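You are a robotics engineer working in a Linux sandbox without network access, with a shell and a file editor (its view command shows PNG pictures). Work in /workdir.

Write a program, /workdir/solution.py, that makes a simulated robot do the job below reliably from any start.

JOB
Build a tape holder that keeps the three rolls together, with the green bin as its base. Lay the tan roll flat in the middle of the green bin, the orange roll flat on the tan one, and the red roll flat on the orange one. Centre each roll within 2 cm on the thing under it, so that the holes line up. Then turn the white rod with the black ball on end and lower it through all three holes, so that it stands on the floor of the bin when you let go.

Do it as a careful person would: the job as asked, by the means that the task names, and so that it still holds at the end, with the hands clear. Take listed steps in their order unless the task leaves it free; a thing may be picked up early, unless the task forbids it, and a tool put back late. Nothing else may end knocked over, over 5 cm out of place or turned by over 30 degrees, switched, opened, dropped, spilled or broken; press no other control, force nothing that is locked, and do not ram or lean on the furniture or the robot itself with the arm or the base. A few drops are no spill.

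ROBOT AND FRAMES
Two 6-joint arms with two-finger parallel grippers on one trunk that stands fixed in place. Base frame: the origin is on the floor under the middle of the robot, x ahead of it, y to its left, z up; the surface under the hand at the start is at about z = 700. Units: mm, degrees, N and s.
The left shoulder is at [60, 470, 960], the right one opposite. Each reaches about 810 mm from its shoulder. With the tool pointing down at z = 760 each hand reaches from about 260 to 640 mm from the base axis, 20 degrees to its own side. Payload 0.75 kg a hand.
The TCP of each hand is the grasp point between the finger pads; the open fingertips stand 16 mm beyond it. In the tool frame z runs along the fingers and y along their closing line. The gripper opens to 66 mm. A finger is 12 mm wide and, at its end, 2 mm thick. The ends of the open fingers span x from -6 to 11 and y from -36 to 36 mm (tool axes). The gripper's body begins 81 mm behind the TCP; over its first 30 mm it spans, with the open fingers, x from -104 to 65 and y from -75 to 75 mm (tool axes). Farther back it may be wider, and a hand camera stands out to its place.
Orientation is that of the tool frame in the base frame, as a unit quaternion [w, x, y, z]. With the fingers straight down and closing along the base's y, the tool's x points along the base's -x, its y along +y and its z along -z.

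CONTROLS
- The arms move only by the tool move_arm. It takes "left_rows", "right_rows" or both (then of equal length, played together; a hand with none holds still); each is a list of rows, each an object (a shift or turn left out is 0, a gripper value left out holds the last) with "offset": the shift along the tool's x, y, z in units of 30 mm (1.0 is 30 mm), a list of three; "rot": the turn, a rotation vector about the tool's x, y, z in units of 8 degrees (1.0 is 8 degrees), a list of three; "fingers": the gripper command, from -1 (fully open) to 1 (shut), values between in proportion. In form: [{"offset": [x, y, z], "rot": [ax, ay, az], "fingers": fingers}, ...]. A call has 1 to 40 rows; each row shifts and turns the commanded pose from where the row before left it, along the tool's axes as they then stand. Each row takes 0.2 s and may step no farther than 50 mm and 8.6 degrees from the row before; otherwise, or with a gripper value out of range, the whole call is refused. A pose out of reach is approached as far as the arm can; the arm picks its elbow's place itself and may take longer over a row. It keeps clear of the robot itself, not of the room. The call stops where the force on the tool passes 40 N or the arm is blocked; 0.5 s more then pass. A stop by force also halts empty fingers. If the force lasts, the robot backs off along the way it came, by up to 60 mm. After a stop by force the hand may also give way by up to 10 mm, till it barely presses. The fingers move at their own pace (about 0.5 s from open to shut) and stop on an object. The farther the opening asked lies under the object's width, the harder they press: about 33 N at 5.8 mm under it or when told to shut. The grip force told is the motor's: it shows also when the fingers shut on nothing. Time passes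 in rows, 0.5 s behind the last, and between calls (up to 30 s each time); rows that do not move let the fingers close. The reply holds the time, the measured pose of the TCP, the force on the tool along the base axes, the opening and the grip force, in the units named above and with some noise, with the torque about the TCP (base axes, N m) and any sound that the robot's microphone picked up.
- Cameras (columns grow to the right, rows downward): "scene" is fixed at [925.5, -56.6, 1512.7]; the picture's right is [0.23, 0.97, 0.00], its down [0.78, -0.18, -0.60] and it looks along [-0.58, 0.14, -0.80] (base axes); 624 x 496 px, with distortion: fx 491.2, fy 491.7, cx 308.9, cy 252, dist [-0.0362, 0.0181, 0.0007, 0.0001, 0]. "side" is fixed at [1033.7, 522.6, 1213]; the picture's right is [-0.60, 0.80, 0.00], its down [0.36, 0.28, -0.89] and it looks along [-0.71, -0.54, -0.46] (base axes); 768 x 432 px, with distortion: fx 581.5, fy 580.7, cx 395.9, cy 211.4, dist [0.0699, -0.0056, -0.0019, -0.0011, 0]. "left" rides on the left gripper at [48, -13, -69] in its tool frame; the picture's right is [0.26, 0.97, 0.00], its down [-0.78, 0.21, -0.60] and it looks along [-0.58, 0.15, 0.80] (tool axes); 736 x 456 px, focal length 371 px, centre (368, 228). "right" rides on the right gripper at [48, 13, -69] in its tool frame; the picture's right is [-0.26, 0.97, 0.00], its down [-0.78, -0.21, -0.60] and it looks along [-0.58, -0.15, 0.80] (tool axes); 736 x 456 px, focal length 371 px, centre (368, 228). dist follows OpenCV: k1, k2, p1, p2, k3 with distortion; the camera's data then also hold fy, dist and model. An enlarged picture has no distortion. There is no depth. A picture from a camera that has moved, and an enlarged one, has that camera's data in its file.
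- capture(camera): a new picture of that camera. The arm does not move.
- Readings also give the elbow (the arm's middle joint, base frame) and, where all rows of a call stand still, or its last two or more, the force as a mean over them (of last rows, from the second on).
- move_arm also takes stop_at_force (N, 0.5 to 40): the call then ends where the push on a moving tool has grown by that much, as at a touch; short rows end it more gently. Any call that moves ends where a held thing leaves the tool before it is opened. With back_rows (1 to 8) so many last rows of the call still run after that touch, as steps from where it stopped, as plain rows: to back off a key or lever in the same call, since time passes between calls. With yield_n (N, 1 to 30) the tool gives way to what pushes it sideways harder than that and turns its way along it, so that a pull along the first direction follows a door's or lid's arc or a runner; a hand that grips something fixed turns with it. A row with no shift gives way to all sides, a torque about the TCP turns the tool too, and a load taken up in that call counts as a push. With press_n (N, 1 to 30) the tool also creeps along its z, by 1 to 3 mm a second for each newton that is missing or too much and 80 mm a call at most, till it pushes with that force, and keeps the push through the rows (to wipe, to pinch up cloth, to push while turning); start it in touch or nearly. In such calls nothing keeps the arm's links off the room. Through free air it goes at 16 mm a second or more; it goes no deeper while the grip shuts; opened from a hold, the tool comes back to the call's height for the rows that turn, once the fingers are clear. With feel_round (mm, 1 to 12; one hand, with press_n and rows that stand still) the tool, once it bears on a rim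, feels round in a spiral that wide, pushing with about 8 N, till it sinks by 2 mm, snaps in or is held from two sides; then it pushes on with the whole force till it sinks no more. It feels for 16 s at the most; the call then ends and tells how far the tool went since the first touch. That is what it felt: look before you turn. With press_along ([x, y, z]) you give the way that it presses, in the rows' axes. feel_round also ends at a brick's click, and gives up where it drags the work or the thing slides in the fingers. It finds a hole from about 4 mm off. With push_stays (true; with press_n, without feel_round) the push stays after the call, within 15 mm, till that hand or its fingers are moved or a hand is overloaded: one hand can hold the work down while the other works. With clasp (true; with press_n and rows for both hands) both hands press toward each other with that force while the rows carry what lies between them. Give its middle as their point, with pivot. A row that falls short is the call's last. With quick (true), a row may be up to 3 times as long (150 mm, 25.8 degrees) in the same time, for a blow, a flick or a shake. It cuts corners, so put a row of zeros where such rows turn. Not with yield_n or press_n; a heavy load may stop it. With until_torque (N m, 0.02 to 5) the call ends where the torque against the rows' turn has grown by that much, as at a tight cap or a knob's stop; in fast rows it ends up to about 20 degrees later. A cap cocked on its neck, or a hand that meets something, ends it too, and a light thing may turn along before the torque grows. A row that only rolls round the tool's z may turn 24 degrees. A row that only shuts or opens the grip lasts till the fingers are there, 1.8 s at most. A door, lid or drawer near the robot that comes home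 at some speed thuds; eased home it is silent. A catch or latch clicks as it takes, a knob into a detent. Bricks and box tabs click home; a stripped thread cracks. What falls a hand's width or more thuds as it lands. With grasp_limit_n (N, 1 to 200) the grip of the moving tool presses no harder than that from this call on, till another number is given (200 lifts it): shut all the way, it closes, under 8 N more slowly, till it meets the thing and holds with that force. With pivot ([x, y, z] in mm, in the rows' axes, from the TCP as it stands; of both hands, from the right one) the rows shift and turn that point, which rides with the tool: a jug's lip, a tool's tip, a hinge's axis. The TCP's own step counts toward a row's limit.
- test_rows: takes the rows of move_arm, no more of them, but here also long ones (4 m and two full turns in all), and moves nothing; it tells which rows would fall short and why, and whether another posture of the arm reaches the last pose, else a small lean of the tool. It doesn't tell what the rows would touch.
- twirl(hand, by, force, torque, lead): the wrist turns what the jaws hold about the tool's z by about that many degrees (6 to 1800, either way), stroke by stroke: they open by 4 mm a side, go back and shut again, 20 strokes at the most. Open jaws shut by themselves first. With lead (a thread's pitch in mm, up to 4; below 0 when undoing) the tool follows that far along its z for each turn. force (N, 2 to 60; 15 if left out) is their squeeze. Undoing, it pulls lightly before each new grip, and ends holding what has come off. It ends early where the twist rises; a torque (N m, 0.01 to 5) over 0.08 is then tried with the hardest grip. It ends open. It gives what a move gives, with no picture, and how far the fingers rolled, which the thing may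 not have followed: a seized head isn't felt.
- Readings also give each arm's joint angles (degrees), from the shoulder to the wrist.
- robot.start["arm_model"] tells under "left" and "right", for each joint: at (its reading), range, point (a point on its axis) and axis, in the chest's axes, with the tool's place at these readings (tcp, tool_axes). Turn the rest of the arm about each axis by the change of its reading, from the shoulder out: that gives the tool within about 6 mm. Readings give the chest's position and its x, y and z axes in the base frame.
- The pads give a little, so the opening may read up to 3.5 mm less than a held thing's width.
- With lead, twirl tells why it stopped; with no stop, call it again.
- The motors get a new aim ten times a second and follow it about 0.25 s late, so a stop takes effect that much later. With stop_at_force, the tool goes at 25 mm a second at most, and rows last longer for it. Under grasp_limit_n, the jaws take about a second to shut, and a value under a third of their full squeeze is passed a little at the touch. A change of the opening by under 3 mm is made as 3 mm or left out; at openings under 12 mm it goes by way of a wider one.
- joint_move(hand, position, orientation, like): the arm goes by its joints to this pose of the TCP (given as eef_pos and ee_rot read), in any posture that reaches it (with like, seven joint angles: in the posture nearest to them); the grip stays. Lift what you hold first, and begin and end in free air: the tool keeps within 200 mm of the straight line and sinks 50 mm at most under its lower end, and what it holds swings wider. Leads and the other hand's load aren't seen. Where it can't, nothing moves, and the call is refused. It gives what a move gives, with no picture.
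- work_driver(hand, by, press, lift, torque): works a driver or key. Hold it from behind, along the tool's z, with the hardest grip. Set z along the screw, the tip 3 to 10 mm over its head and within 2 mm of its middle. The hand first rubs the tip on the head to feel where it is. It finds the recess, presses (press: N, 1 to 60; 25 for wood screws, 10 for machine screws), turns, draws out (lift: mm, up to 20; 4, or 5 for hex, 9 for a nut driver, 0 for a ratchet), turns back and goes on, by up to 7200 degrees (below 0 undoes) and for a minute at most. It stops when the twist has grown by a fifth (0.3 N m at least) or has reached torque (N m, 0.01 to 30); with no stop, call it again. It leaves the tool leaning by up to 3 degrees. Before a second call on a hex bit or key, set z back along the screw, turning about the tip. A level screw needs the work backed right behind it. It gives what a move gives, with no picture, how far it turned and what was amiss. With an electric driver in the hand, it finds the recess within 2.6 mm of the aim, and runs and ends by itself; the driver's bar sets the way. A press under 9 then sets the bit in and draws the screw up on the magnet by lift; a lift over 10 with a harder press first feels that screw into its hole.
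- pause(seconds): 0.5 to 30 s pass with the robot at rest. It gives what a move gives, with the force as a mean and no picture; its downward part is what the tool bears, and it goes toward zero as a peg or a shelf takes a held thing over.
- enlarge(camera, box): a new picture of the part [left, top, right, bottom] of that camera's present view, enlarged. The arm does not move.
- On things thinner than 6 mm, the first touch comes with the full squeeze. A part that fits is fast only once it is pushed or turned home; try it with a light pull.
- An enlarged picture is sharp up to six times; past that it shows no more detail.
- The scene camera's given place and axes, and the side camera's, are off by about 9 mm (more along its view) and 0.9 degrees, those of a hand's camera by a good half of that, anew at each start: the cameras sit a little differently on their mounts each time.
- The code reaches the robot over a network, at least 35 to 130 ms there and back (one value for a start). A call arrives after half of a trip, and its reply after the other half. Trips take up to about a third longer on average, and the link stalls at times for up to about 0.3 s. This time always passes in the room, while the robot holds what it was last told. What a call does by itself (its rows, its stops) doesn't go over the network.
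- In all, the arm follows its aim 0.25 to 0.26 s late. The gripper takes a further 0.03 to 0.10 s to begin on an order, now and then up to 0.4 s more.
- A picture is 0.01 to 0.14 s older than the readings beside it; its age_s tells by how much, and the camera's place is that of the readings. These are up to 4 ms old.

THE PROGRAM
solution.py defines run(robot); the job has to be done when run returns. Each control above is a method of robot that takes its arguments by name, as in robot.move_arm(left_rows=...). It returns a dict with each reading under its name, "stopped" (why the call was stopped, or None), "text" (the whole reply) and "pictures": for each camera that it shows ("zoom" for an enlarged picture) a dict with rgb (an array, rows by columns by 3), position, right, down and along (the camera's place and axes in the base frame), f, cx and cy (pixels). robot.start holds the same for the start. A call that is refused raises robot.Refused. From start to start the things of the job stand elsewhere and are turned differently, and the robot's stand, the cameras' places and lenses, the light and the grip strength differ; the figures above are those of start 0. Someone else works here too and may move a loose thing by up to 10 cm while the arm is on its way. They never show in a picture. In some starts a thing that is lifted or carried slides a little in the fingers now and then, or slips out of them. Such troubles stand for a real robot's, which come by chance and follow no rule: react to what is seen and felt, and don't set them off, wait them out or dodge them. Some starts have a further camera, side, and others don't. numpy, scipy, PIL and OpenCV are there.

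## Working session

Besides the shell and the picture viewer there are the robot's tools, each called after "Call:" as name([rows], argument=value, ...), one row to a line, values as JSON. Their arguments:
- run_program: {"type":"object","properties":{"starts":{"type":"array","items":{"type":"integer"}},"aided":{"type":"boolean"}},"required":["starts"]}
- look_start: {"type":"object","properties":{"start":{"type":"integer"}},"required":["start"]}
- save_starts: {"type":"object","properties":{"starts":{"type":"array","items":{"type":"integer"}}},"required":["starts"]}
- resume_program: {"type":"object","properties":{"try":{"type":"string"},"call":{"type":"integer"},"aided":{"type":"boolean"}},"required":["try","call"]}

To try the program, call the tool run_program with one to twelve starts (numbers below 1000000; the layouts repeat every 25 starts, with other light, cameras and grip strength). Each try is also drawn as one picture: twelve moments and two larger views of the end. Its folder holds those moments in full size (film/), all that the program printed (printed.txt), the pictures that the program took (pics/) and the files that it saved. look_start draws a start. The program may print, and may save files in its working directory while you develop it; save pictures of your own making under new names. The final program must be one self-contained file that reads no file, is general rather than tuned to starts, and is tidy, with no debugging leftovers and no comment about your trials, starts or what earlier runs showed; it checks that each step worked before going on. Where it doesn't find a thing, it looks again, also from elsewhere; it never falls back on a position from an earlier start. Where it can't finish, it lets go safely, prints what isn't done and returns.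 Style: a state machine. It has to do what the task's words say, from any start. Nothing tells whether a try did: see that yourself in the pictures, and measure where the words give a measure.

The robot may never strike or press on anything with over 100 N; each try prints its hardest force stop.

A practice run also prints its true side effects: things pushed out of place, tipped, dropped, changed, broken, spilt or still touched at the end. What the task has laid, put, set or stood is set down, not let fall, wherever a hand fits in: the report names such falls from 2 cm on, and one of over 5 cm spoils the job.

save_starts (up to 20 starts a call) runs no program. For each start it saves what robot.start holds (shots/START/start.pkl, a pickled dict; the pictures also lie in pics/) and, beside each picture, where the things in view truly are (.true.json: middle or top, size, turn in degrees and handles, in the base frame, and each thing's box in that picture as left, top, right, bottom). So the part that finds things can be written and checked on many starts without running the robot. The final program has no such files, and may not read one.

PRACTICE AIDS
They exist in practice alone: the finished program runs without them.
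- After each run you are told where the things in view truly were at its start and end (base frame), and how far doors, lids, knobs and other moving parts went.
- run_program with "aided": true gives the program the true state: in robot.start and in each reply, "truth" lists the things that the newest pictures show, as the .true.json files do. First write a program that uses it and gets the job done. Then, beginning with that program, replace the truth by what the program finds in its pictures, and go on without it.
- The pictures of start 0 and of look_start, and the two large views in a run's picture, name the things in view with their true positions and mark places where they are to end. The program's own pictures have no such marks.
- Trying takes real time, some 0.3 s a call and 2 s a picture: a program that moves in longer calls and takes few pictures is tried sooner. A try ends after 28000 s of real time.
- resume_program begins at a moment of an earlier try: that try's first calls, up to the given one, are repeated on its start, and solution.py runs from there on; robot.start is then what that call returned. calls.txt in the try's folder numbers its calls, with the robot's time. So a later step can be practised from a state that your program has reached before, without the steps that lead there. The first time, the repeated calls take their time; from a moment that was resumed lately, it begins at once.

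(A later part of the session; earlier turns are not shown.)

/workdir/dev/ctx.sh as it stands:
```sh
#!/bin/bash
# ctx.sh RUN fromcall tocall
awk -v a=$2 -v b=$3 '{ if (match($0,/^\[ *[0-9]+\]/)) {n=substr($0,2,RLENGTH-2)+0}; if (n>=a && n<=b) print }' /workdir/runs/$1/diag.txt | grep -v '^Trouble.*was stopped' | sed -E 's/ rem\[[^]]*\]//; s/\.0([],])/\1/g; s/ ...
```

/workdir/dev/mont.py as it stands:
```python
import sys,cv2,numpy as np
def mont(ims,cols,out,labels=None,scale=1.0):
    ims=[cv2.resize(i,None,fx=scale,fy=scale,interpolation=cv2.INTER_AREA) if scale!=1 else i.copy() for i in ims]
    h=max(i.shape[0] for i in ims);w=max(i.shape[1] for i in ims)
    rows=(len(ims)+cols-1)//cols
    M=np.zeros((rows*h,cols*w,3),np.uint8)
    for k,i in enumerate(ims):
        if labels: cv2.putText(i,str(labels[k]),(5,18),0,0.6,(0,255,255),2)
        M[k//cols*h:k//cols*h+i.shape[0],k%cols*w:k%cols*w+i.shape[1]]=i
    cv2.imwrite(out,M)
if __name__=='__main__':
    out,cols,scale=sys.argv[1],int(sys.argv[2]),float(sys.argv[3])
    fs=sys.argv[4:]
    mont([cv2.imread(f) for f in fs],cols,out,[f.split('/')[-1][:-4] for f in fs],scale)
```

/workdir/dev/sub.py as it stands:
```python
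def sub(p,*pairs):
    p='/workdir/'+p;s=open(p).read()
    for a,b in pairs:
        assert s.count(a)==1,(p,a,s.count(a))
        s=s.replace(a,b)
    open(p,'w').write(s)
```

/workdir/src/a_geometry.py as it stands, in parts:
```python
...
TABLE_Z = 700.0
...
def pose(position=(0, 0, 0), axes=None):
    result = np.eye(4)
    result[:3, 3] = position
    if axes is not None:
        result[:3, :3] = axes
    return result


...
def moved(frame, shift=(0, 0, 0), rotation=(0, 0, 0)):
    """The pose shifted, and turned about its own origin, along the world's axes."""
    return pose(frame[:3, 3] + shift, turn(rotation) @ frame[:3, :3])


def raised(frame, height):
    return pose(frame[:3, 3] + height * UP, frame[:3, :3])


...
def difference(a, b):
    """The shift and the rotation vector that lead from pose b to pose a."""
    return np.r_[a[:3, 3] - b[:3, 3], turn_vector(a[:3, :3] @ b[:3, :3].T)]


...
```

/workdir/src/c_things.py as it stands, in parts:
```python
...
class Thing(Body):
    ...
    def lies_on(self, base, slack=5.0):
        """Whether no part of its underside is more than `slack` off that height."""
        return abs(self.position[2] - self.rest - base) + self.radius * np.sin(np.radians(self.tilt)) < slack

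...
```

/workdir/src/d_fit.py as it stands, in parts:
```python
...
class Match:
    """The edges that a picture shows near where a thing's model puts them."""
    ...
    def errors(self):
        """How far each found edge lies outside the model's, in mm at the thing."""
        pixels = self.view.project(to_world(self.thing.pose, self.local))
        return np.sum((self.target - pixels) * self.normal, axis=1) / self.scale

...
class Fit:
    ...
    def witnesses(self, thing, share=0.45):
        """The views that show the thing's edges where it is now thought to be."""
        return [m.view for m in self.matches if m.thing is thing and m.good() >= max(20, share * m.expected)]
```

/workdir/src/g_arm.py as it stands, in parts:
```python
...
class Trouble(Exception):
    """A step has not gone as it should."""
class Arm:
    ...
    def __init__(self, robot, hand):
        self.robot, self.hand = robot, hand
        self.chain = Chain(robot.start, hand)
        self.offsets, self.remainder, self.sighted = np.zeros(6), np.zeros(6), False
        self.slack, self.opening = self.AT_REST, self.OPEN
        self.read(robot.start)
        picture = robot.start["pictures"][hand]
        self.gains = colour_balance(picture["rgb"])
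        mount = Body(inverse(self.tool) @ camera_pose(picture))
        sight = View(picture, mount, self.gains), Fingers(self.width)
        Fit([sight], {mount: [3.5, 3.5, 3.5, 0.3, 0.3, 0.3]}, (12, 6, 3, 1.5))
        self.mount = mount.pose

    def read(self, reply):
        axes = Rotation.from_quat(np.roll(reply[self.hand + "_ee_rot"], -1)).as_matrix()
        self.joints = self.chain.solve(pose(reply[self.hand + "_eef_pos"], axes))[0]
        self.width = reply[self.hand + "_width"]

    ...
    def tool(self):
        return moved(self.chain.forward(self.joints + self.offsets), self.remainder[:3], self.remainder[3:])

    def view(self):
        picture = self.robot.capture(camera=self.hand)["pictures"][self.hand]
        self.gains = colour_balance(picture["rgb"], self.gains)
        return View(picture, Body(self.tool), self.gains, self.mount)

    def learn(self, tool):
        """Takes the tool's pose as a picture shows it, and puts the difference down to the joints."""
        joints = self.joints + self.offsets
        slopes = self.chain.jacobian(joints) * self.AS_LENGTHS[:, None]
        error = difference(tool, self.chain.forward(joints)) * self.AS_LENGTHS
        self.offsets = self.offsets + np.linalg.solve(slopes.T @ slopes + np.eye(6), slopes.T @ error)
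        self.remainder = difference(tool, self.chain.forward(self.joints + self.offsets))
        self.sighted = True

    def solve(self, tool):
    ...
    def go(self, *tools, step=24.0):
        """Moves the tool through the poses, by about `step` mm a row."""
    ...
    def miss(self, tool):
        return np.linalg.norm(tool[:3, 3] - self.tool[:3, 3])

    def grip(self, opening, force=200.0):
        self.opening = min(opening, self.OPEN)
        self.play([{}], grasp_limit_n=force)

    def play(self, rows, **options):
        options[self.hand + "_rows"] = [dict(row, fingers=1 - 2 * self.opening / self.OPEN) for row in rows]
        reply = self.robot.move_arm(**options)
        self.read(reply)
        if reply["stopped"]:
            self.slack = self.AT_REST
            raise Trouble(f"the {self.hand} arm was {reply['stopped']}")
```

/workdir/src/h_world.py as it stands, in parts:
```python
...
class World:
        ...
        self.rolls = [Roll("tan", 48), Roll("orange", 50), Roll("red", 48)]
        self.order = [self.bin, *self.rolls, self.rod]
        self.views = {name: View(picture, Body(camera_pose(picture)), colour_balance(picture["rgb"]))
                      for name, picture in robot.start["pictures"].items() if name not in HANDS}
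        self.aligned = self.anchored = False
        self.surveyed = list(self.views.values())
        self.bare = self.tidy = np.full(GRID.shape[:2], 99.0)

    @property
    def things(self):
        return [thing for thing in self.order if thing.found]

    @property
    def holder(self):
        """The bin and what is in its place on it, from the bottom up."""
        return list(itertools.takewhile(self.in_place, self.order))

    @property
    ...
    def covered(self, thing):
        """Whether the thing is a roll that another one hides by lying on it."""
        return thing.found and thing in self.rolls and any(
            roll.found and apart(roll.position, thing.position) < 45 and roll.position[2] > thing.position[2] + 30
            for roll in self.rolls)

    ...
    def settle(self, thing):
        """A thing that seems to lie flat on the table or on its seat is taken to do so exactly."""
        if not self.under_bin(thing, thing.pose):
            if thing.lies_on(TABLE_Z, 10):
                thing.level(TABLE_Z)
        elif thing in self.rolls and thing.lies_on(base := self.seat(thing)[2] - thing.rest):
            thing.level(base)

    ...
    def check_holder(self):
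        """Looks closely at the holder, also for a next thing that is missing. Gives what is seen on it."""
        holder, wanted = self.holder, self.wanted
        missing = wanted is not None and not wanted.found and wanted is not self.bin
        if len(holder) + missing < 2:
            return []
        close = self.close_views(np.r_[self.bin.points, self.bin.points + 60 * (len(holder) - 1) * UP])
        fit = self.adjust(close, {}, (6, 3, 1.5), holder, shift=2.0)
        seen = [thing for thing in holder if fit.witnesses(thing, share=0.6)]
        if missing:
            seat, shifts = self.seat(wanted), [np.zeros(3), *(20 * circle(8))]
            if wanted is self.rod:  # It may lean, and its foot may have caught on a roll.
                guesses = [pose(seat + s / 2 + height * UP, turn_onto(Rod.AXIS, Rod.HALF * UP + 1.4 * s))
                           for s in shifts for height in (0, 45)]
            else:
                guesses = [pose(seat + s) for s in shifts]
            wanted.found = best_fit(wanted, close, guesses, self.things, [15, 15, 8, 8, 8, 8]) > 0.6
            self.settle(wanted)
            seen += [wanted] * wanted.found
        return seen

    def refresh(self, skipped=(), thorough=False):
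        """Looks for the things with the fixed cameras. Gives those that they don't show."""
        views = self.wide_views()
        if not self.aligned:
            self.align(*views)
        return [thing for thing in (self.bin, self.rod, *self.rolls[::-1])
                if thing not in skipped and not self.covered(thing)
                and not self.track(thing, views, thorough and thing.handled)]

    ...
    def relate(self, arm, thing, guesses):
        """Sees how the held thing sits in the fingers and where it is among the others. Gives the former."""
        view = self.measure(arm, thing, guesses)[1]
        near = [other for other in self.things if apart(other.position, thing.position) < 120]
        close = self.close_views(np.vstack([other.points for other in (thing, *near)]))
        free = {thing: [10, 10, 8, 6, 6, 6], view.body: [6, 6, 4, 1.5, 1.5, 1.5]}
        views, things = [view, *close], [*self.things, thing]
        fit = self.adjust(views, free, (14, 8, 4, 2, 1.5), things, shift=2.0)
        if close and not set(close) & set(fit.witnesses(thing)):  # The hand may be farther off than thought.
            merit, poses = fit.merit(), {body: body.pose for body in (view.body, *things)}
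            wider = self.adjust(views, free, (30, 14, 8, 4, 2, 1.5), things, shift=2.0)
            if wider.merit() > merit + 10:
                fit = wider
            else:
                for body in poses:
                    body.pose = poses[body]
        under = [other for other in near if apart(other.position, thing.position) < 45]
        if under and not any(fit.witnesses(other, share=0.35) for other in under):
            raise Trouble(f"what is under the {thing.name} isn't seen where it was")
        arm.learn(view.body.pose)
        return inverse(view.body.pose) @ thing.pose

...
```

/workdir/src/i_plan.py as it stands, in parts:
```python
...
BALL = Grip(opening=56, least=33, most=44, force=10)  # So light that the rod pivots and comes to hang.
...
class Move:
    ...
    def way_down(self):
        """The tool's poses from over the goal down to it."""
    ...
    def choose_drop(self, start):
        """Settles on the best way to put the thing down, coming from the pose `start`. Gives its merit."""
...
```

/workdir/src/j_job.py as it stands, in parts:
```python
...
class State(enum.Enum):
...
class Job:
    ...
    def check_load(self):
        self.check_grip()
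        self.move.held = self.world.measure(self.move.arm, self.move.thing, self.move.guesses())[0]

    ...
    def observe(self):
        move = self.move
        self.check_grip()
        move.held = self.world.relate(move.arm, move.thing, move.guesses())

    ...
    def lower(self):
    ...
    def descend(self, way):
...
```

```bash
cd /workdir && cat src/j_job.py; cat dev/diag.py; cat dev/build.sh; cat dev/brief.sh; cat dev/w1.py
```

```text
# ---------------------------------------------------------------- the job

class State(enum.Enum):
    SURVEY = "park the arms and find the things"
    SEARCH = "look for a missing thing from elsewhere"
    PLAN = "choose the next move"
    APPROACH = "bring the open hand over the thing"
    GRASP = "take hold of it"
    LIFT = "lift it; the rod comes to hang by its ball"
    UPEND = "lean the hand while the rod hangs, then grip hard"
    CARRY = "bring it over its goal"
    ALIGN = "line it up with its goal"
    LOWER = "set it down"
    RELEASE = "let go and look at it"
    RECOVER = "see what is still in the hand after a trouble"
    SET_ASIDE = "make for the table instead, to take the thing anew"
    SINK = "lower the thing onto whatever is under it"
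    WITHDRAW = "open the hand and draw it back"
    GIVE_UP = "let go safely and tell what isn't done"
    DONE = "stop"


class Job:
    MOST_TROUBLES, MOST_STEPS = 24, 320
    BLOCKED = 12.0  # An arm that falls this far short on its way down bears on something.
    # A roll has ten flats. How much thicker its wall is in the fingers, by the angle from a flat.
    FLAT_WIDTH, OFF_FLAT, THICKER = 15.7, (0, 2, 4, 8, 13, 18), (0, 0.15, 0.55, 1.8, 2.8, 3.1)

    def __init__(self, robot):
        self.world, self.troubles = World(robot), (Trouble, robot.Refused)
        self.arms = [Arm(robot, hand) for hand in HANDS]
        self.parking = {arm: parking_pose(self.world, arm) for arm in self.arms}
        self.move, self.holding, self.failed, self.dead_ends = None, False, [], 0

    def run(self):
        state, count = State.SURVEY, 0
        for step in itertools.count():
            if count > self.MOST_TROUBLES or step > self.MOST_STEPS or self.dead_ends > 2:
                state = State.GIVE_UP
            try:
                state = getattr(self, state.name.lower())()
            except self.troubles as trouble:
                print(f"Trouble in {state.name}: {trouble}")
                state, count = State.RECOVER, count + 1
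            if state is State.DONE:
                return

    def park(self, arm):
        if arm.miss(self.parking[arm]) > 40:
            arm.opening = arm.OPEN
            arm.go(*route(self.world, arm, self.parking[arm]))

    def survey(self):
        self.move = None
        for arm in self.arms:
            self.park(arm)
        self.world.survey()
        if self.world.wanted is None:
            print("The tape holder is built.")
            return State.DONE
        return State.PLAN

    def search(self):
        thing = self.world.wanted
        for arm in self.arms:
            for lookout in lookouts(arm):
                arm.go(*route(self.world, arm, lookout))
                if self.world.look_for(thing, arm):
                    return State.PLAN
            self.park(arm)
        self.dead_ends += 1
        raise Trouble(f"the {thing.name} isn't found")

    def plan(self):
        thing = self.world.wanted
        if thing is None:
            return State.SURVEY
        if not thing.found:
            return State.SEARCH
        self.move = Planner(self.world, self.arms, self.failed).choose(thing)
        if self.move is None:
            self.dead_ends += 1
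            raise Trouble(f"no hand can get at the {thing.name}")
        return State.APPROACH

    def approach(self):
        world, move, arm, thing = self.world, self.move, self.move.arm, self.move.thing
        for other in self.arms:
            if other is not arm:
                self.park(other)
        planned, arm.opening = move.pick, move.opening
        arm.go(*route(world, arm, backed(move.pick, 90 if arm.sighted else 110)))
        world.refresh()
        if np.linalg.norm(difference(move.pick, planned)) > 12:
            return State.PLAN
        world.take_bearings(arm, thing)
        if min(move.rate_pick(), move.choose_drop(move.pick)) == -np.inf:
            return State.PLAN
        arm.go(backed(move.pick, 45), step=15)
        world.take_bearings(arm, thing)
        return State.GRASP

    def grasp(self):
        move, arm = self.move, self.move.arm
        if np.hypot(*to_local(move.pick, arm.tool[:3, 3])[:2]) > 4:
            arm.settle(backed(move.pick, 45), 3)
        arm.go(move.pick, step=10)
        self.world.take_bearings(arm, move.thing)
        if not arm.settle(move.pick, 2.0) and arm.miss(move.pick) > 5:
            raise Trouble(f"the fingers don't get round the {move.thing.name}")
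        self.close()
        if move.grip is WALL and move.thing.tilt < 7:
            self.find_flat()
        return State.LIFT

    def close(self):
        arm, grip = self.move.arm, self.move.grip
        arm.grip(0, grip.force)
        if not grip.least < arm.width < grip.most:
            raise Trouble(f"the fingers have no good hold on the {self.move.thing.name}")

    def check_grip(self):
        if self.move.arm.empty:
            raise Trouble(f"the {self.move.thing.name} has left the fingers")

    def find_flat(self):
        """Shifts the grip round the ring to where the wall is thinnest in the fingers."""
        move, arm = self.move, self.move.arm
        first, angle, widths, flats = move.grasp, 0.0, {}, np.arange(-18, 18, 0.5)
        thinnest = self.FLAT_WIDTH + 0.001 * angle_between(move.pick[:3, 2], -UP) ** 2
        for left in range(5, -1, -1):
            widths[angle] = arm.width - thinnest
            errors = np.array([width - np.interp(abs(wrap(at - flats, 36)), self.OFF_FLAT, self.THICKER)
                               for at, width in widths.items()])
            flat = flats[np.argmin(np.sum(errors ** 2, axis=0) + 1e-4 * abs(flats))]
            if left == 1:
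                flat = min(widths, key=widths.get)
            if abs(wrap(flat - angle, 36)) < 3 or widths[angle] < (0.3 if move.into_bin else 0.8) or not left:
                return
            angle, move.grasp = flat, pose(axes=about_z(flat)) @ first
            arm.grip(arm.width + 16)
            arm.go(move.pick, step=8)
            arm.settle(move.pick, 2.5)
            self.close()

    def lift(self):
        move, way = self.move, self.move.way_up()
        move.thing.found = move.thing.laid = False
        move.thing.handled = self.holding = True
        move.held, move.least_ease = inverse(move.grasp), TIGHTEST
        move.arm.go(*way, step=12)
        if move.hanging:
            self.let_hang()
            return State.UPEND
        self.check_load()
        return State.CARRY

    def check_load(self):
        self.check_grip()
        self.move.held = self.world.measure(self.move.arm, self.move.thing, self.move.guesses())[0]

    def let_hang(self):
        self.check_grip()
        self.move.held = inverse(self.move.arm.tool) @ self.move.hung(self.move.arm.tool, MOST_LAG / 2)

    def upend(self):
        move, arm = self.move, self.move.arm
        move.hanging, hang = True, move.best_hang()[1]
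        upright, lean = move.turning_place(hang), hang + MOST_LAG / 2 * np.sign(hang - move.hang)
        arm.grip(0, move.grip.force)
        arm.go(*route(self.world, arm, upright @ pose(axes=about_y(lean)), move.load), step=20)
        for left in range(3, -1, -1):
            self.let_hang()
            self.check_load()
            if abs(hang - move.hang) < 6 or not left:
                break
            lean = np.clip(lean + hang - move.hang, hang - MOST_LAG, hang + MOST_LAG + 4)
            arm.go(pose(arm.tool[:3, 3], upright[:3, :3] @ about_y(lean)), step=12)
        arm.grip(0)
        move.hanging = False
        return State.CARRY

    def carry(self):
        world, move, arm = self.world, self.move, self.move.arm
        if move.choose_drop(arm.tool) == -np.inf:
            raise Trouble(f"the {move.thing.name} can't be put down as it is held")
        hover = move.way_down()[0]
        arm.go(*route(world, arm, hover, move.load))
        self.check_grip()
        world.refresh([move.thing])
        if move.spot is None and world.wanted is not move.thing:
            print(f"The {world.wanted.name} is out of place.")
            return State.SET_ASIDE
        return State.ALIGN if apart(move.way_down()[0][:3, 3], hover[:3, 3]) < 15 else State.CARRY

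    def observe(self):
        move = self.move
        self.check_grip()
        move.held = self.world.relate(move.arm, move.thing, move.guesses())

    def align(self):
        move, arm = self.move, self.move.arm
        for slack in (1, 1, 1.3, 1.6, 2):
            self.observe()
            if move.rate_drop() == -np.inf:
                return State.CARRY
            hover = move.way_down()[0]
            error = difference(hover, arm.tool)
            if np.hypot(*error[:2]) < 6 * slack and -14 < error[2] < 4 and np.linalg.norm(error[3:]) < 2.5 * slack:
                return State.LOWER
            arm.go(raised(hover, max(-error[2], 0) / 2), hover, step=10)
        raise Trouble(f"the {move.thing.name} can't be lined up")

    def lower(self):
        move, thing = self.move, self.move.thing
        count = len(move.way_down())
        for stage in [slice(1, -1)] if move.into_bin else [slice(i, i + 1) for i in range(1, count - 1)]:
            way = move.way_down()[stage]
            self.descend(way)
            aim = way[-1] @ move.held
            if thing.position[2] > aim[2, 3] + 8 or angle_between(thing.axis, aim[:3, :3] @ thing.AXIS) > 6:
                raise Trouble(f"the {thing.name} doesn't follow the hand down")
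            if move.grip is BALL and apart(thing.position, move.goal) > 5:
                move.arm.go(move.way_down()[stage][-1])
        for _ in range(3):
            self.descend(move.way_down()[-1:])
            if move.is_down:
                return State.RELEASE
        raise Trouble(f"the {thing.name} doesn't come to rest")

    def descend(self, way):
        arm = self.move.arm
        arm.go(*way, step=6)
        short = arm.tool[2, 3] - way[-1][2, 3]
        if short > self.BLOCKED:
            arm.go(raised(arm.tool, short + 10), step=10)  # The first part of it only takes the push off.
            raise Trouble(f"the {self.move.thing.name} has caught on something")
        if short > 2.5:
            arm.go(way[-1])
        self.observe()

    def release(self):
        move, arm = self.move, self.move.arm
        self.holding = False
        move.thing.found = move.thing.laid = True
        arm.grip(arm.width + (11 if move.into_bin else 18))
        arm.go(backed(arm.tool, 55), step=10)
        self.world.inspect(arm, move.thing)
        return State.SURVEY

    def recover(self):
        move = self.move
        if move is None:
            return State.SURVEY
        move.setbacks += 1
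        if not self.holding:
            self.failed.append(move.pick)
            return State.WITHDRAW if move.setbacks < 4 else State.SURVEY
        if move.setbacks > 5:
            return State.SINK
        move.arm.grip(0)
        if move.arm.empty:
            self.holding = False
            move.thing.laid = (move.arm.tool @ move.held)[2, 3] < move.goal[2] + 18
            return State.WITHDRAW
        if move.grip is BALL and move.setbacks < 3:
            return State.UPEND
        move.hanging = False
        self.check_load()
        return State.CARRY if move.setbacks < 3 else State.SET_ASIDE

    def set_aside(self):
        self.move.thing.pose = self.move.arm.tool @ self.move.held
        return State.CARRY if Planner(self.world, self.arms, self.failed).divert(self.move) else State.SINK

    def sink(self):
        move, arm = self.move, self.move.arm
        self.holding, move.thing.laid, move.setbacks = False, True, 0
        for _ in range(16):
            lower = raised(arm.tool, -22)
            hand = to_world(lower, hand_points(arm.width))
            if min(self.world.room(hand), hand[:, 2].min() - TABLE_Z) < 0:
                break
            with contextlib.suppress(Trouble):
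                arm.go(lower, step=6)
                if (short := arm.tool[2, 3] - lower[2, 3]) > self.BLOCKED:
                    arm.go(raised(arm.tool, short - 3))  # This only takes the push off.
                    break
        return State.WITHDRAW

    def withdraw(self):
        arm = self.move.arm
        arm.grip(arm.opening or self.move.grip.most + 8)
        arm.go(backed(arm.tool, 50), step=10)
        return State.SURVEY

    def give_up(self):
        steps = [self.sink] * self.holding + [self.withdraw] * (self.move is not None)
        for step in steps + [functools.partial(self.park, arm) for arm in self.arms]:
            with contextlib.suppress(*self.troubles):
                step()
        rest = self.world.order[len(self.world.holder):]
        print("Not in place:", ", ".join(thing.name for thing in rest) or "nothing")
        return State.DONE


def run(robot):
    Job(robot).run()


# ================= development hook (not part of the program)
import pickle, time, traceback
np.set_printoptions(precision=1,suppress=True,linewidth=200)
_NAMES={'tape roll':'tan roll','marking tape roll':'orange roll','warning tape roll':'red roll','parts bin':'green bin','downrod':'rod'}
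NOSIDE=False
class _Rec:
    def __init__(s,robot):
        s._r=robot;s.log=[];s.truth={};s.Refused=robot.Refused;s.start=robot.start;s.note(robot.start);s.n=0
        if NOSIDE: s.start=dict(s.start,pictures={k:v for k,v in s.start['pictures'].items() if k!='side'})
        s.log.append(('start',None,s.strip(s.start)))
    def strip(s,r):
        r=dict(r)
        if r.get('pictures'): r['pictures']={k:{a:b for a,b in p.items() if a!='rgb'} for k,p in r['pictures'].items()}
        return r
    def note(s,r):
        for t in r.get('truth') or []:
            if t['name'] in _NAMES: s.truth[_NAMES[t['name']]]=t
    def __getattr__(s,name):
        f=getattr(s._r,name)
        def call(**kw):
            try: r=f(**kw)
            except s.Refused as e:
                s.log.append((name,kw,('refused',str(e))));raise
            s.n+=1;s.note(r);s.log.append((name,kw,s.strip(r)));s.last=r
            if r.get('stopped'): print('   stopped:',r['text'][:60].replace('\n',' '),r['stopped'])
            if 'sound' in r.get('text',''): print('   SOUND',[l for l in r['text'].split('\n') if 'sound' in l])
            return r
        return call
def _report(job,rec,name,res):
    W=job.world;m=job.move;out=f'[{rec.n:3d}] {name:8s}->{res:8s}'
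    def mid(t): return t.position+(30*UP if t is W.bin else 0)
    T=rec.truth;g=np.zeros(3)
    if 'green bin' in T and W.bin.found: g=np.array(T['green bin']['centre'])-mid(W.bin)
    if name=='survey':
        out+=f' gauge{g[:2]}'
        for t in W.order:
            out+=f' {t.name.split()[0]}'+(f'{(mid(t)+g-T[t.name]["centre"]) if t.name in T else mid(t)}' if t.found else ' MISSING')
        out+=f' holder {len(W.holder)}'
    elif m is not None:
        a=m.arm;t=m.thing
        if name=='plan':
            c=a.coordinates(m.pick)
            out+=f' {t.name} {a.hand} {"spot "+str(m.spot[:2,3]) if m.spot is not None else ""} pick{c[[0,3,4,5]].round()} opening {m.opening}'
        else:
            out+=f' w{a.width} tool{a.tool[:3,3]+g}'
            if name in('approach',): out+=f' off{a.offsets} rem{a.remainder[:3]}'
            if t.name in T:
                tt=T[t.name];out+=f' true{tt["centre"]} tilt{tt["tilt"]} est-true{t.position+g-tt["centre"]} tilt{t.tilt:.1f}'
                if isinstance(t,Roll) and name=='grasp': out+=f' phase{wrap(bearing(a.tool[:3,1])-tt["yaw"]-18,36):.1f}'
                if name in('align','lower','release') and 'green bin' in T: out+=f' inbin{(np.array(tt["centre"])-T["green bin"]["centre"])@about_z(T["green bin"]["yaw"])} ph{wrap(tt["yaw"]-T["green bin"]["yaw"],36)}'
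            if name in('upend','carry'): out+=f' at{a.coordinates(a.tool)[[0,3,4,5]].round()}'
            if job.holding and t is W.rod: out+=f' hang{m.hang:.0f} ball{to_world(m.held,[82,0,0])}'
            elif job.holding: out+=f' held{m.held[:3,3]} ax{m.held[:3,:3]@t.AXIS*57.3}'
    print(out)
_run=run
def run(robot):
    rec=_Rec(robot);t0=time.process_time()
    for st in State:
        name=st.name.lower()
        if hasattr(Job,name) and not hasattr(getattr(Job,name),'wrapped'):
            def wrap_(f,name):
                def g(self):
                    res='TROUBLE'
                    try:
                        r=f(self);res=r.name;return r
                    finally:
                        try: _report(self,self.world.robot,name,res)
                        except Exception as e: print('report failed',repr(e))
                g.wrapped=True;return g
            setattr(Job,name,wrap_(getattr(Job,name),name))
    if not hasattr(Job.close,'wrapped'):
        _close=Job.close
        def close(self):
            try: _close(self)
            finally:
                m=self.move;T=self.world.robot.truth.get(m.thing.name)
                if isinstance(m.thing,Roll) and T: print(f'      probe w{m.arm.width} phase{wrap(bearing(m.arm.tool[:3,1])-T["yaw"]-18,36):.1f}')
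        close.wrapped=True;Job.close=close
    if getattr(robot,'replay',None) is True: return _run(rec)
    import io
    buf=io.StringIO()
    try:
        with contextlib.redirect_stdout(buf): _run(rec)
    except Exception: buf.write('CRASH '+traceback.format_exc()[-700:])
    finally:
        open('diag.txt','w').write(buf.getvalue())
        print('\n'.join(l[:150] for l in buf.getvalue().split('CRASH')[0].split('\n') if l and l[0] not in '[ ' or 'SOUND' in l)[-900:],*buf.getvalue().split('CRASH')[1:])
        print('cpu %.0f s'%(time.process_time()-t0),'side' in rec.start['pictures'])
        pickle.dump(rec.log,open('log.pkl','wb'))
#!/bin/bash
cd /workdir; cat src/*.py > solution.py
if [ "$1" != "final" ]; then cat dev/diag.py >> solution.py; fi
if [ "$1" = "noside" ]; then sed -i 's/^NOSIDE=False/NOSIDE=True/' solution.py; fi
python3 -m py_compile solution.py && wc -l solution.py
#!/bin/bash
# brief view: plans, troubles, surveys' holder count, sounds
for r in "$@"; do echo "== $r"; grep -E '^\[ *[0-9]+\] plan|^Trouble|^The|^Not|CRASH|SOUND|stopped' /workdir/runs/$r/diag.txt | sed -E 's/ +/ /g; s/\[ /[/g; s/\.([] ])/\1/g; s/plan ->APPROACH//; s/stopped: time.*stopped in/stopped in/; s/ opening [0-9]+//' | cut -c1-130 | uniq -c | sed 's/^ *1 //' ; done
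from replay import *
import io,contextlib
d='/workdir/runs/020_start2'
with contextlib.redirect_stdout(io.StringIO()): ns,job=replay(d,106,d+'/solution.py')
m=job.move;a=m.arm;W=job.world;g=ns
end=m.way_down()[0];print(a.coordinates(a.tool),a.coordinates(end),a.ease(a.tool),a.ease(end))
hand=np.r_[finger_points(16),HAND_BODY]
for t in [a.tool]+a.between(a.tool,end,22):
    col=[raised(t,l) for l in range(0,260,8)];ok=[c for c in col if a.ease(c)>-10]
    rm=[W.clearance(np.r_[to_world(c,hand),m.load(c)]) for c in ok]
    print(a.coordinates(t)[:4].round(),len(ok),round(a.ease(t)),a.solve(t)[0].round(),np.round(rm[::3]))
print(a.chain.low,a.chain.high)
```

```bash
cd /workdir && cp -r src old/src_021 && cat dev/sub.py && cat dev/v4.py && cat dev/replay.py && dev/brief.sh 021_start19 021_start12 021_start15
```

```text
def sub(p,*pairs):
    p='/workdir/'+p;s=open(p).read()
    for a,b in pairs:
        assert s.count(a)==1,(p,a,s.count(a))
        s=s.replace(a,b)
    open(p,'w').write(s)
"""merit of the tan roll along the bin, in the pictures of the inspect after the orange roll's release"""
from replay import *
import io,contextlib
ims=[]
for d in sys.argv[1:]:
    d='/workdir/runs/'+d;ns={};exec(compile(open(d+'/solution.py').read(),'sol','exec'),ns)
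    P=Player(d);W=ns['World'];f=W.inspect;F=ns['Fit'];init=F.__init__;last=[]
    def new(self,*a,**k): init(self,*a,**k);last[:]=[self]
    F.__init__=new;out=[]
    def g(self,arm,thing):
        f(self,arm,thing)
        if thing.name!='orange roll' or thing.position[2]<770: return
        views=list(dict.fromkeys(m.view for m in last[0].matches));tan=self.rolls[0];T=self.robot.truth
        true=to_local(self.bin.pose,self.bin.position+np.array(T['tan roll']['centre'])-T['green bin']['centre'])[0] if 'green bin' in T else 0
        p0=tan.pose;row=[]
        for s in range(-18,19,3):
            tan.pose=pose(to_world(self.bin.pose,[s,0,30.3]))
            ms=[ns['Match'](v,tan,2.0,self.things) for v in views]
            row.append('+'.join(str(int(np.sum(abs(m.errors())<1.6))) for m in ms))
        tan.pose=p0;ims.extend(draw(v,[]) for v in views)
        out.append(f'{d[14:]} true {true:.0f}: '+' '.join(row));raise Stop('done')
    W.inspect=g
    with contextlib.redirect_stdout(io.StringIO()):
        try: ns['run'](P)
        except Stop: pass
    print(*out,flush=True)
mont(ims[:6],2,'/tmp/m.png',scale=0.8)
"""usage: from replay import *; job=replay('runs/011_start1', upto=call number)"""
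import sys;sys.path.insert(0,'/workdir/dev')
from common import *
import common
from PIL import Image
class Stop(BaseException): pass
class Player:
    replay=True
    class Refused(Exception): pass
    def __init__(s,d,upto=10**9):
        s.d=d;s.log=pickle.load(open(d+'/log.pkl','rb'));s.n=0;s.upto=upto
        fs=sorted(glob.glob(d+'/pics/*.png'),key=lambda f:int(os.path.basename(f).split('_')[0]))
        s.files={(0,os.path.basename(f)[4:-4]):f for f in fs if os.path.basename(f).startswith('000_')}
        rest=[f for f in fs if not os.path.basename(f).startswith('000_')]
        calls=[(n,next(iter(l[2]['pictures']))) for n,l in enumerate(s.log) if l[0] in('capture','enlarge') and isinstance(l[2],dict)]
        assert len(calls)==len(rest),(len(calls),len(rest))
        s.files.update(zip(calls,rest));s.start=s.reply(0)
    def reply(s,n):
        r=dict(s.log[n][2])
        if r.get('pictures'):
            ps={}
            for k,p in r['pictures'].items():
                f=s.files.get((n,k))
                ps[k]=dict(p,rgb=np.array(Image.open(f).convert('RGB'))) if f else p
            r['pictures']=ps
        return r
    def __getattr__(s,name):
        def call(**kw):
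            if s.n>=s.upto or s.n+1>=len(s.log): raise Stop('end')
            if s.log[s.n+1][0]!=name: raise Stop(f'diverged at {s.n+1}: {name} vs {s.log[s.n+1][0]}')
            s.n+=1
            if isinstance(s.log[s.n][2],tuple): raise s.Refused(s.log[s.n][2][1])
            return s.reply(s.n)
        return call
def replay(d,upto=10**9,src=None):
    """runs the solution that made the run (src file) or the current sources; gives namespace and job"""
    ns={}
    code=open(src).read() if src else ''.join(open(f).read() for f in sorted(glob.glob('/workdir/src/*.py')))+open('/workdir/dev/diag.py').read()
    exec(compile(code,'sol','exec'),ns)
    keep={}
    init=ns['Job'].__init__
    def new(self,robot): keep['job']=self;init(self,robot)
    ns['Job'].__init__=new
    try: ns['run'](Player(d,upto))
    except Stop as e: print('replay:',e)
    return ns,keep['job']
== 021_start19
[10]  tan roll left pick[424 -136 -0 10]
[46]  orange roll right pick[420 126 -0 -0]
[92]  red roll right pick[550 86 -0 -0]
[128]  rod left spot [460 144] pick[672 131 -24 19]
[132] plan ->TROUBLE 
Trouble in PLAN: no hand can get at the rod
[136]  rod left spot [484 120] pick[672 131 -25 23]
[140]  rod left spot [436 120] pick[672 129 -24 19]
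 stopped in row 5 (left hand): the held thing left the tool; the commanded pose is now the measured one
Trouble in LIFT: the left arm was stopped in row 5 (left hand): the held thing left the tool; the commanded pose is now the measur
[159] plan ->TROUBLE 
Trouble in PLAN: no hand can get at the rod
[162] plan ->TROUBLE 
Trouble in PLAN: no hand can get at the rod
Not in place: rod
== 021_start12
[9]  tan roll left pick[368 51 -0 10]
[50]  orange roll right pick[437 117 -0 -0]
[97]  red roll right pick[587 29 0 -10]
[126]  rod left pick[549 -22 8 -0]
      2 Trouble in LOWER: the rod has caught on something
The tape holder is built.
== 021_start15
[8]  tan roll left pick[398 -75 0 -10]
 stopped in row 4 (left hand): the held thing left the tool; the commanded pose is now the measured one
Trouble in LIFT: the left arm was stopped in row 4 (left hand): the held thing left the tool; the commanded pose is now the measur
[24]  tan roll left pick[392 45 0 0]
[28]  tan roll left pick[382 36 0 0]
[68]  orange roll right pick[412 -8 0 25]
Trouble in LOWER: the orange roll doesn't come to rest
      2 Trouble in CARRY: the orange roll can't be put down as it is held
[146]  orange roll right pick[479 -134 -0 20]
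[188]  red roll right pick[573 -132 0 25]
[222]  rod left pick[434 2 -0 -0]
The tape holder is built.
```

```bash
cd /workdir && cat > /tmp/e1.py <<'EOF'
import sys,os;sys.path.insert(0,'/workdir/dev')
from sub import sub
os.chdir('/workdir')
sub('src/g_arm.py',
("""        self.read(robot.start)
        picture""","""        self.read(robot.start)
        self.last_seen, self.push = self.tool, 0.0
        picture"""),
("""        self.sighted = True
""","""        self.sighted, self.last_seen = True, tool
"""),
("""    @property
    def empty(self):""","""    def press(self, *tools):
        \"\"\"Goes slowly down through the poses. Gives how far the tool stays over the last, which adds to its push.\"\"\"
        self.go(*tools, step=6)
        short = max(self.tool[2, 3] - tools[-1][2, 3], 0)
        self.push += short
        return short

    def relax(self):
        \"\"\"Takes the push off, so that the hand doesn't spring when it lets go. Friction keeps it where it is.\"\"\"
        push, self.push = min(self.push, 40), 0.0
        if push > 4:
            self.play([{"offset": (self.tool[2, :3] * push / 60).tolist()}] * 2)

    @property
    def empty(self):"""),
)
sub('src/h_world.py',
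("""        free = {thing: [10, 10, 8, 6, 6, 6], view.body: [6, 6, 4, 1.5, 1.5, 1.5]}
""","""        drift = np.minimum(1 + 0.03 * arm.miss(arm.last_seen) + 6 * (not arm.sighted), [6, 6, 4])
        free = {thing: [10, 10, 8, 6, 6, 6], view.body: [*drift, 1.5, 1.5, 1.5]}
"""),
("""            if thing.lies_on(TABLE_Z, 10):
""","""            if thing.lies_on(TABLE_Z, 22 if thing.tilt < 6 else 10):
"""),
("""        seen = [thing for thing in holder if fit.witnesses(thing, share=0.6)]
""","""        seen = [thing for thing in holder if fit.witnesses(thing, share=0.6)]
        if self.covered(self.rolls[0]):
            self.check_covered(self.rolls[0], close)
"""),
("""    def refresh(self, skipped""","""    def check_covered(self, roll, views):
        \"\"\"Too little shows of the covered roll for a fit: it is tried at each place along the bin instead.\"\"\"
        here, counts = roll.pose, {}
        places = {shift: moved(here, shift * self.bin.pose[:3, 0]) for shift in range(-21, 22, 3)}
        for shift, roll.pose in places.items():
            counts[shift] = sum(np.sum(abs(Match(view, roll, 2, self.things).errors()) < 1.6) for view in views)
        best = max(counts, key=counts.get)
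        roll.pose = places[best] if counts[best] > max(14, *(2 * counts[shift] for shift in (-3, 0, 3))) else here

    def refresh(self, skipped"""),
)
sub('src/j_job.py',
("""        move, thing = self.move, self.move.thing
        count = len(move.way_down())
""","""        move, arm, thing = self.move, self.move.arm, self.move.thing
        count = len(move.way_down())
"""),
("""            way = move.way_down()[stage]
            self.descend(way)
""","""            way, arm.push = move.way_down()[stage], 0.0
            self.descend(way)
"""),
("""                move.arm.go(move.way_down()[stage][-1])
        for _ in range(3):
            self.descend(move.way_down()[-1:])
            if move.is_down:
                return State.RELEASE
        raise Trouble(f"the {thing.name} doesn't come to rest")
""","""                arm.go(move.way_down()[stage][-1])
        arm.push = 0.0
        for _ in range(3):
            move.yaw -= difference(move.way_down()[-1], arm.tool)[5]  # It isn't twisted as it bears.
            self.descend(move.way_down()[-1:])
            if move.is_down:
                return State.RELEASE
        raise Trouble(f"the {thing.name} doesn't come to rest")
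"""),
("""        arm.go(*way, step=6)
        short = arm.tool[2, 3] - way[-1][2, 3]
        if short > self.BLOCKED:
            arm.go(raised(arm.tool, short + 10), step=10)  # The first part of it only takes the push off.
            raise Trouble(f"the {self.move.thing.name} has caught on something")
        if short > 2.5:
            arm.go(way[-1])
        self.observe()
""","""        short = arm.press(*way)
        if short > self.BLOCKED:
            arm.relax()
            arm.go(raised(arm.tool, 10), step=10)
            raise Trouble(f"the {self.move.thing.name} has caught on something")
        if short > 2.5:
            arm.press(way[-1])
        self.observe()
"""),
("""        move.thing.found = move.thing.laid = True
        arm.grip(""","""        move.thing.found = move.thing.laid = True
        arm.relax()
        arm.grip("""),
("""        move.setbacks += 1
        if not self.holding:""","""        move.setbacks += 1
        move.arm.relax()
        if not self.holding:"""),
("""        if move.grip is BALL and move.setbacks < 3:
            return State.UPEND
        move.hanging = False
        self.check_load()
        return State.CARRY if move.setbacks < 3 else State.SET_ASIDE
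""","""        if move.hanging and move.setbacks < 3:
            return State.UPEND
        move.hanging = False
        self.check_load()
        if move.setbacks < 3 and move.choose_drop(move.arm.tool) > -np.inf:
            return State.CARRY
        return State.UPEND if move.setbacks < 3 and move.grip is BALL else State.SET_ASIDE
"""),
("""            with contextlib.suppress(Trouble):
                arm.go(lower, step=6)
                if (short := arm.tool[2, 3] - lower[2, 3]) > self.BLOCKED:
                    arm.go(raised(arm.tool, short - 3))  # This only takes the push off.
                    break
        return State.WITHDRAW
""","""            arm.push = 0.0
            with contextlib.suppress(Trouble):
                if arm.press(lower) > self.BLOCKED:
                    break
        arm.relax()
        return State.WITHDRAW
"""),
)
sub('src/g_arm.py',
("""            self.slack = self.AT_REST
            raise""","""            self.slack, self.push = self.AT_REST, 0.0
            raise"""))
EOF
python3 /tmp/e1.py && dev/build.sh noside && dev/ctx.sh 021_start19 120 170 | cut -c1-260
```

```text
2055 solution.py
[121] lower ->RELEASE w15.6 tool[410.4 -49.9 836] true[365 -52 828] tilt0 est-true[0.2 -0.3 1.4] tilt0.8 inbin[-1.2 -3.9 98] ph15.0 held[-2.3 -45.2 6.9] ax[-0 -0.1 -57.3]
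[125] release ->SURVEY w33.8 tool[410.6 -48.6 893] true[365 -52 828] tilt0 est-true[0.3 0.4 0.3] tilt0.0 inbin[-1.2 -3.9 98] ph15.0
[128] survey ->PLAN gauge[-1 -5.1] tan[-3.7 -2.1 0.3] orange[0.5 0 0.3] red[-0.5 1 0.3] rod[-0.7 0 0] holder 4
[128] plan ->APPROACH rod left spot [460 144] pick[672 131 -24 19]
[132] approach->PLAN w37.6 tool[539 70.4 802.7] off[-1.1 1.1 -1.6 5.1 1.4 -4.8] true[578 28 721] tilt0 est-true[-0.2 -1.8 -0] tilt0.0
[132] plan ->TROUBLE 
Trouble in PLAN: no hand can get at the rod
[132] recover ->SURVEY 
[136] survey ->PLAN gauge[-1 -5] tan[-3.7 -2.1 0.3] orange[0.5 0 0.3] red[-0.5 1 0.3] rod[-0.7 -0.4 0] holder 4
[136] plan ->APPROACH rod left spot [484 120] pick[672 131 -25 23]
[140] approach->PLAN w37.6 tool[530.5 69.2 825.8] off[-0.5 0.2 0.9 4.5 -1.3 -2.1] true[578 28 721] tilt0 est-true[-0.8 -0.6 0] tilt0.0
[140] plan ->APPROACH rod left spot [436 120] pick[672 129 -24 19]
[147] approach->GRASP w37.6 tool[558 44 766] off[-1.3 0.6 -0.8 6.2 0.9 0.1] true[578 28 721] tilt0 est-true[-0.6 -0.6 0] tilt0.0
[150] grasp ->LIFT w23.9 tool[571.1 28.7 725.8] true[578 28 721] tilt0 est-true[-0.6 -0.6 0] tilt0.0
 stopped in row 5 (left hand): the held thing left the tool
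[151] lift ->TROUBLE w0.0 tool[570.8 29 759.5] true[576 3 720] tilt84 est-true[1.4 24.4 1] tilt0.0 hang110 ball[80.1 0 36]
[152] recover ->WITHDRAW w0.0 tool[570.8 28.9 759.4] true[576 4 720] tilt81 est-true[1.4 23.4 1] tilt0.0
[154] withdraw->SURVEY w36.9 tool[555.1 44.1 812.8] true[576 4 720] tilt81 est-true[1.4 23.4 1] tilt0.0
[159] survey ->PLAN gauge[-0.9 -5.1] tan[-3.7 -2.1 0.3] orange[0.5 0 0.3] red[-0.5 0.9 0.3] rod[-0.8 -0.8 1] holder 4
[159] plan ->TROUBLE 
Trouble in PLAN: no hand can get at the rod
[159] recover ->SURVEY 
[162] survey ->PLAN gauge[-0.8 -5.2] tan[-3.7 -2.1 0.3] orange[0.5 0 0.3] red[-0.5 0.9 0.3] rod[-0.6 -0.9 1] holder 4
[162] plan ->TROUBLE 
Trouble in PLAN: no hand can get at the rod
Not in place: rod
[162] give_up ->DONE 
```

```bash
cd /workdir && ls runs/021_start19 runs/021_start19/film; cat dev/pics.py; cat dev/common.py
```

```text
runs/021_start19:
calls.txt
diag.txt
film
film.png
log.pkl
pics
printed.txt
solution.py

runs/021_start19/film:
00_0s.png
01_20s.png
02_36s.png
03_61s.png
04_78s.png
05_93s.png
06_113s.png
07_127s.png
08_162s.png
09_185s.png
10_207s.png
11_231s.png
"""pics.py RUN cols scale call call ...  -> /tmp/m.png"""
from replay import *
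P=Player('/workdir/runs/'+sys.argv[1]);ims=[];labels=[]
for n in map(int,sys.argv[4:]):
    for (k,name),f in P.files.items():
        if k==n: ims.append(cv2.imread(f));labels.append(f'{n} {name}')
mont(ims,int(sys.argv[2]),'/tmp/m.png',labels,float(sys.argv[3]))
import pickle,json,glob,sys,os,time
sys.path.insert(0,'/workdir/dev')
for _f in sorted(glob.glob('/workdir/src/*.py')):
    if os.environ.get('UPTO') and os.path.basename(_f)[0]>os.environ['UPTO']: break
    exec(compile(open(_f).read(),_f,'exec'))
from mont import mont
np.set_printoptions(precision=2,suppress=True,linewidth=200)
NAMES={'tape roll':'tan','marking tape roll':'orange','warning tape roll':'red','parts bin':'bin','downrod':'rod'}
def true_things(T):
    out={}
    for t in T:
        n=NAMES.get(t['name'])
        if n is None: continue
        c=np.array(t['centre'],float);R=turn([0,0,t['yaw']])
        if n=='bin': o=Bin();o.pose=pose(c-30*UP,R)
        elif n=='rod': o=Rod();o.pose=pose(c,R)
        else: o=Roll(n,50 if n=='orange' else 48);o.pose=pose(c,R)
        o.found=True;o.t=t;out[n]=o
    return out
def draw(view,matches,scale=1):
    im=np.clip(view.rgb[:,:,::-1]*255,0,255).astype(np.uint8).copy()
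    im=cv2.resize(im,None,fx=scale,fy=scale)
    for m in matches:
        if m.view is not view: continue
        loc=m.thing.edges(to_local(m.thing.pose,view.camera[:3,3])).arrays()[0]
        for p in view.project(to_world(m.thing.pose,loc)):
            if abs(p).max()<5000: cv2.circle(im,tuple(((p+.5)*scale-.5).round().astype(int)),1,(255,0,255),-1)
        e=m.errors()
        for p,q,s in zip(m.target,e,m.scale):
            cv2.circle(im,tuple(((p+.5)*scale-.5).round().astype(int)),2,(0,255,255) if abs(q)<0.6+1/s else (0,0,255),1)
    return im
def qpose(r,h):
    q=r[h+'_ee_rot'];return pose(r[h+'_eef_pos'],Rotation.from_quat([q[1],q[2],q[3],q[0]]).as_matrix())
```

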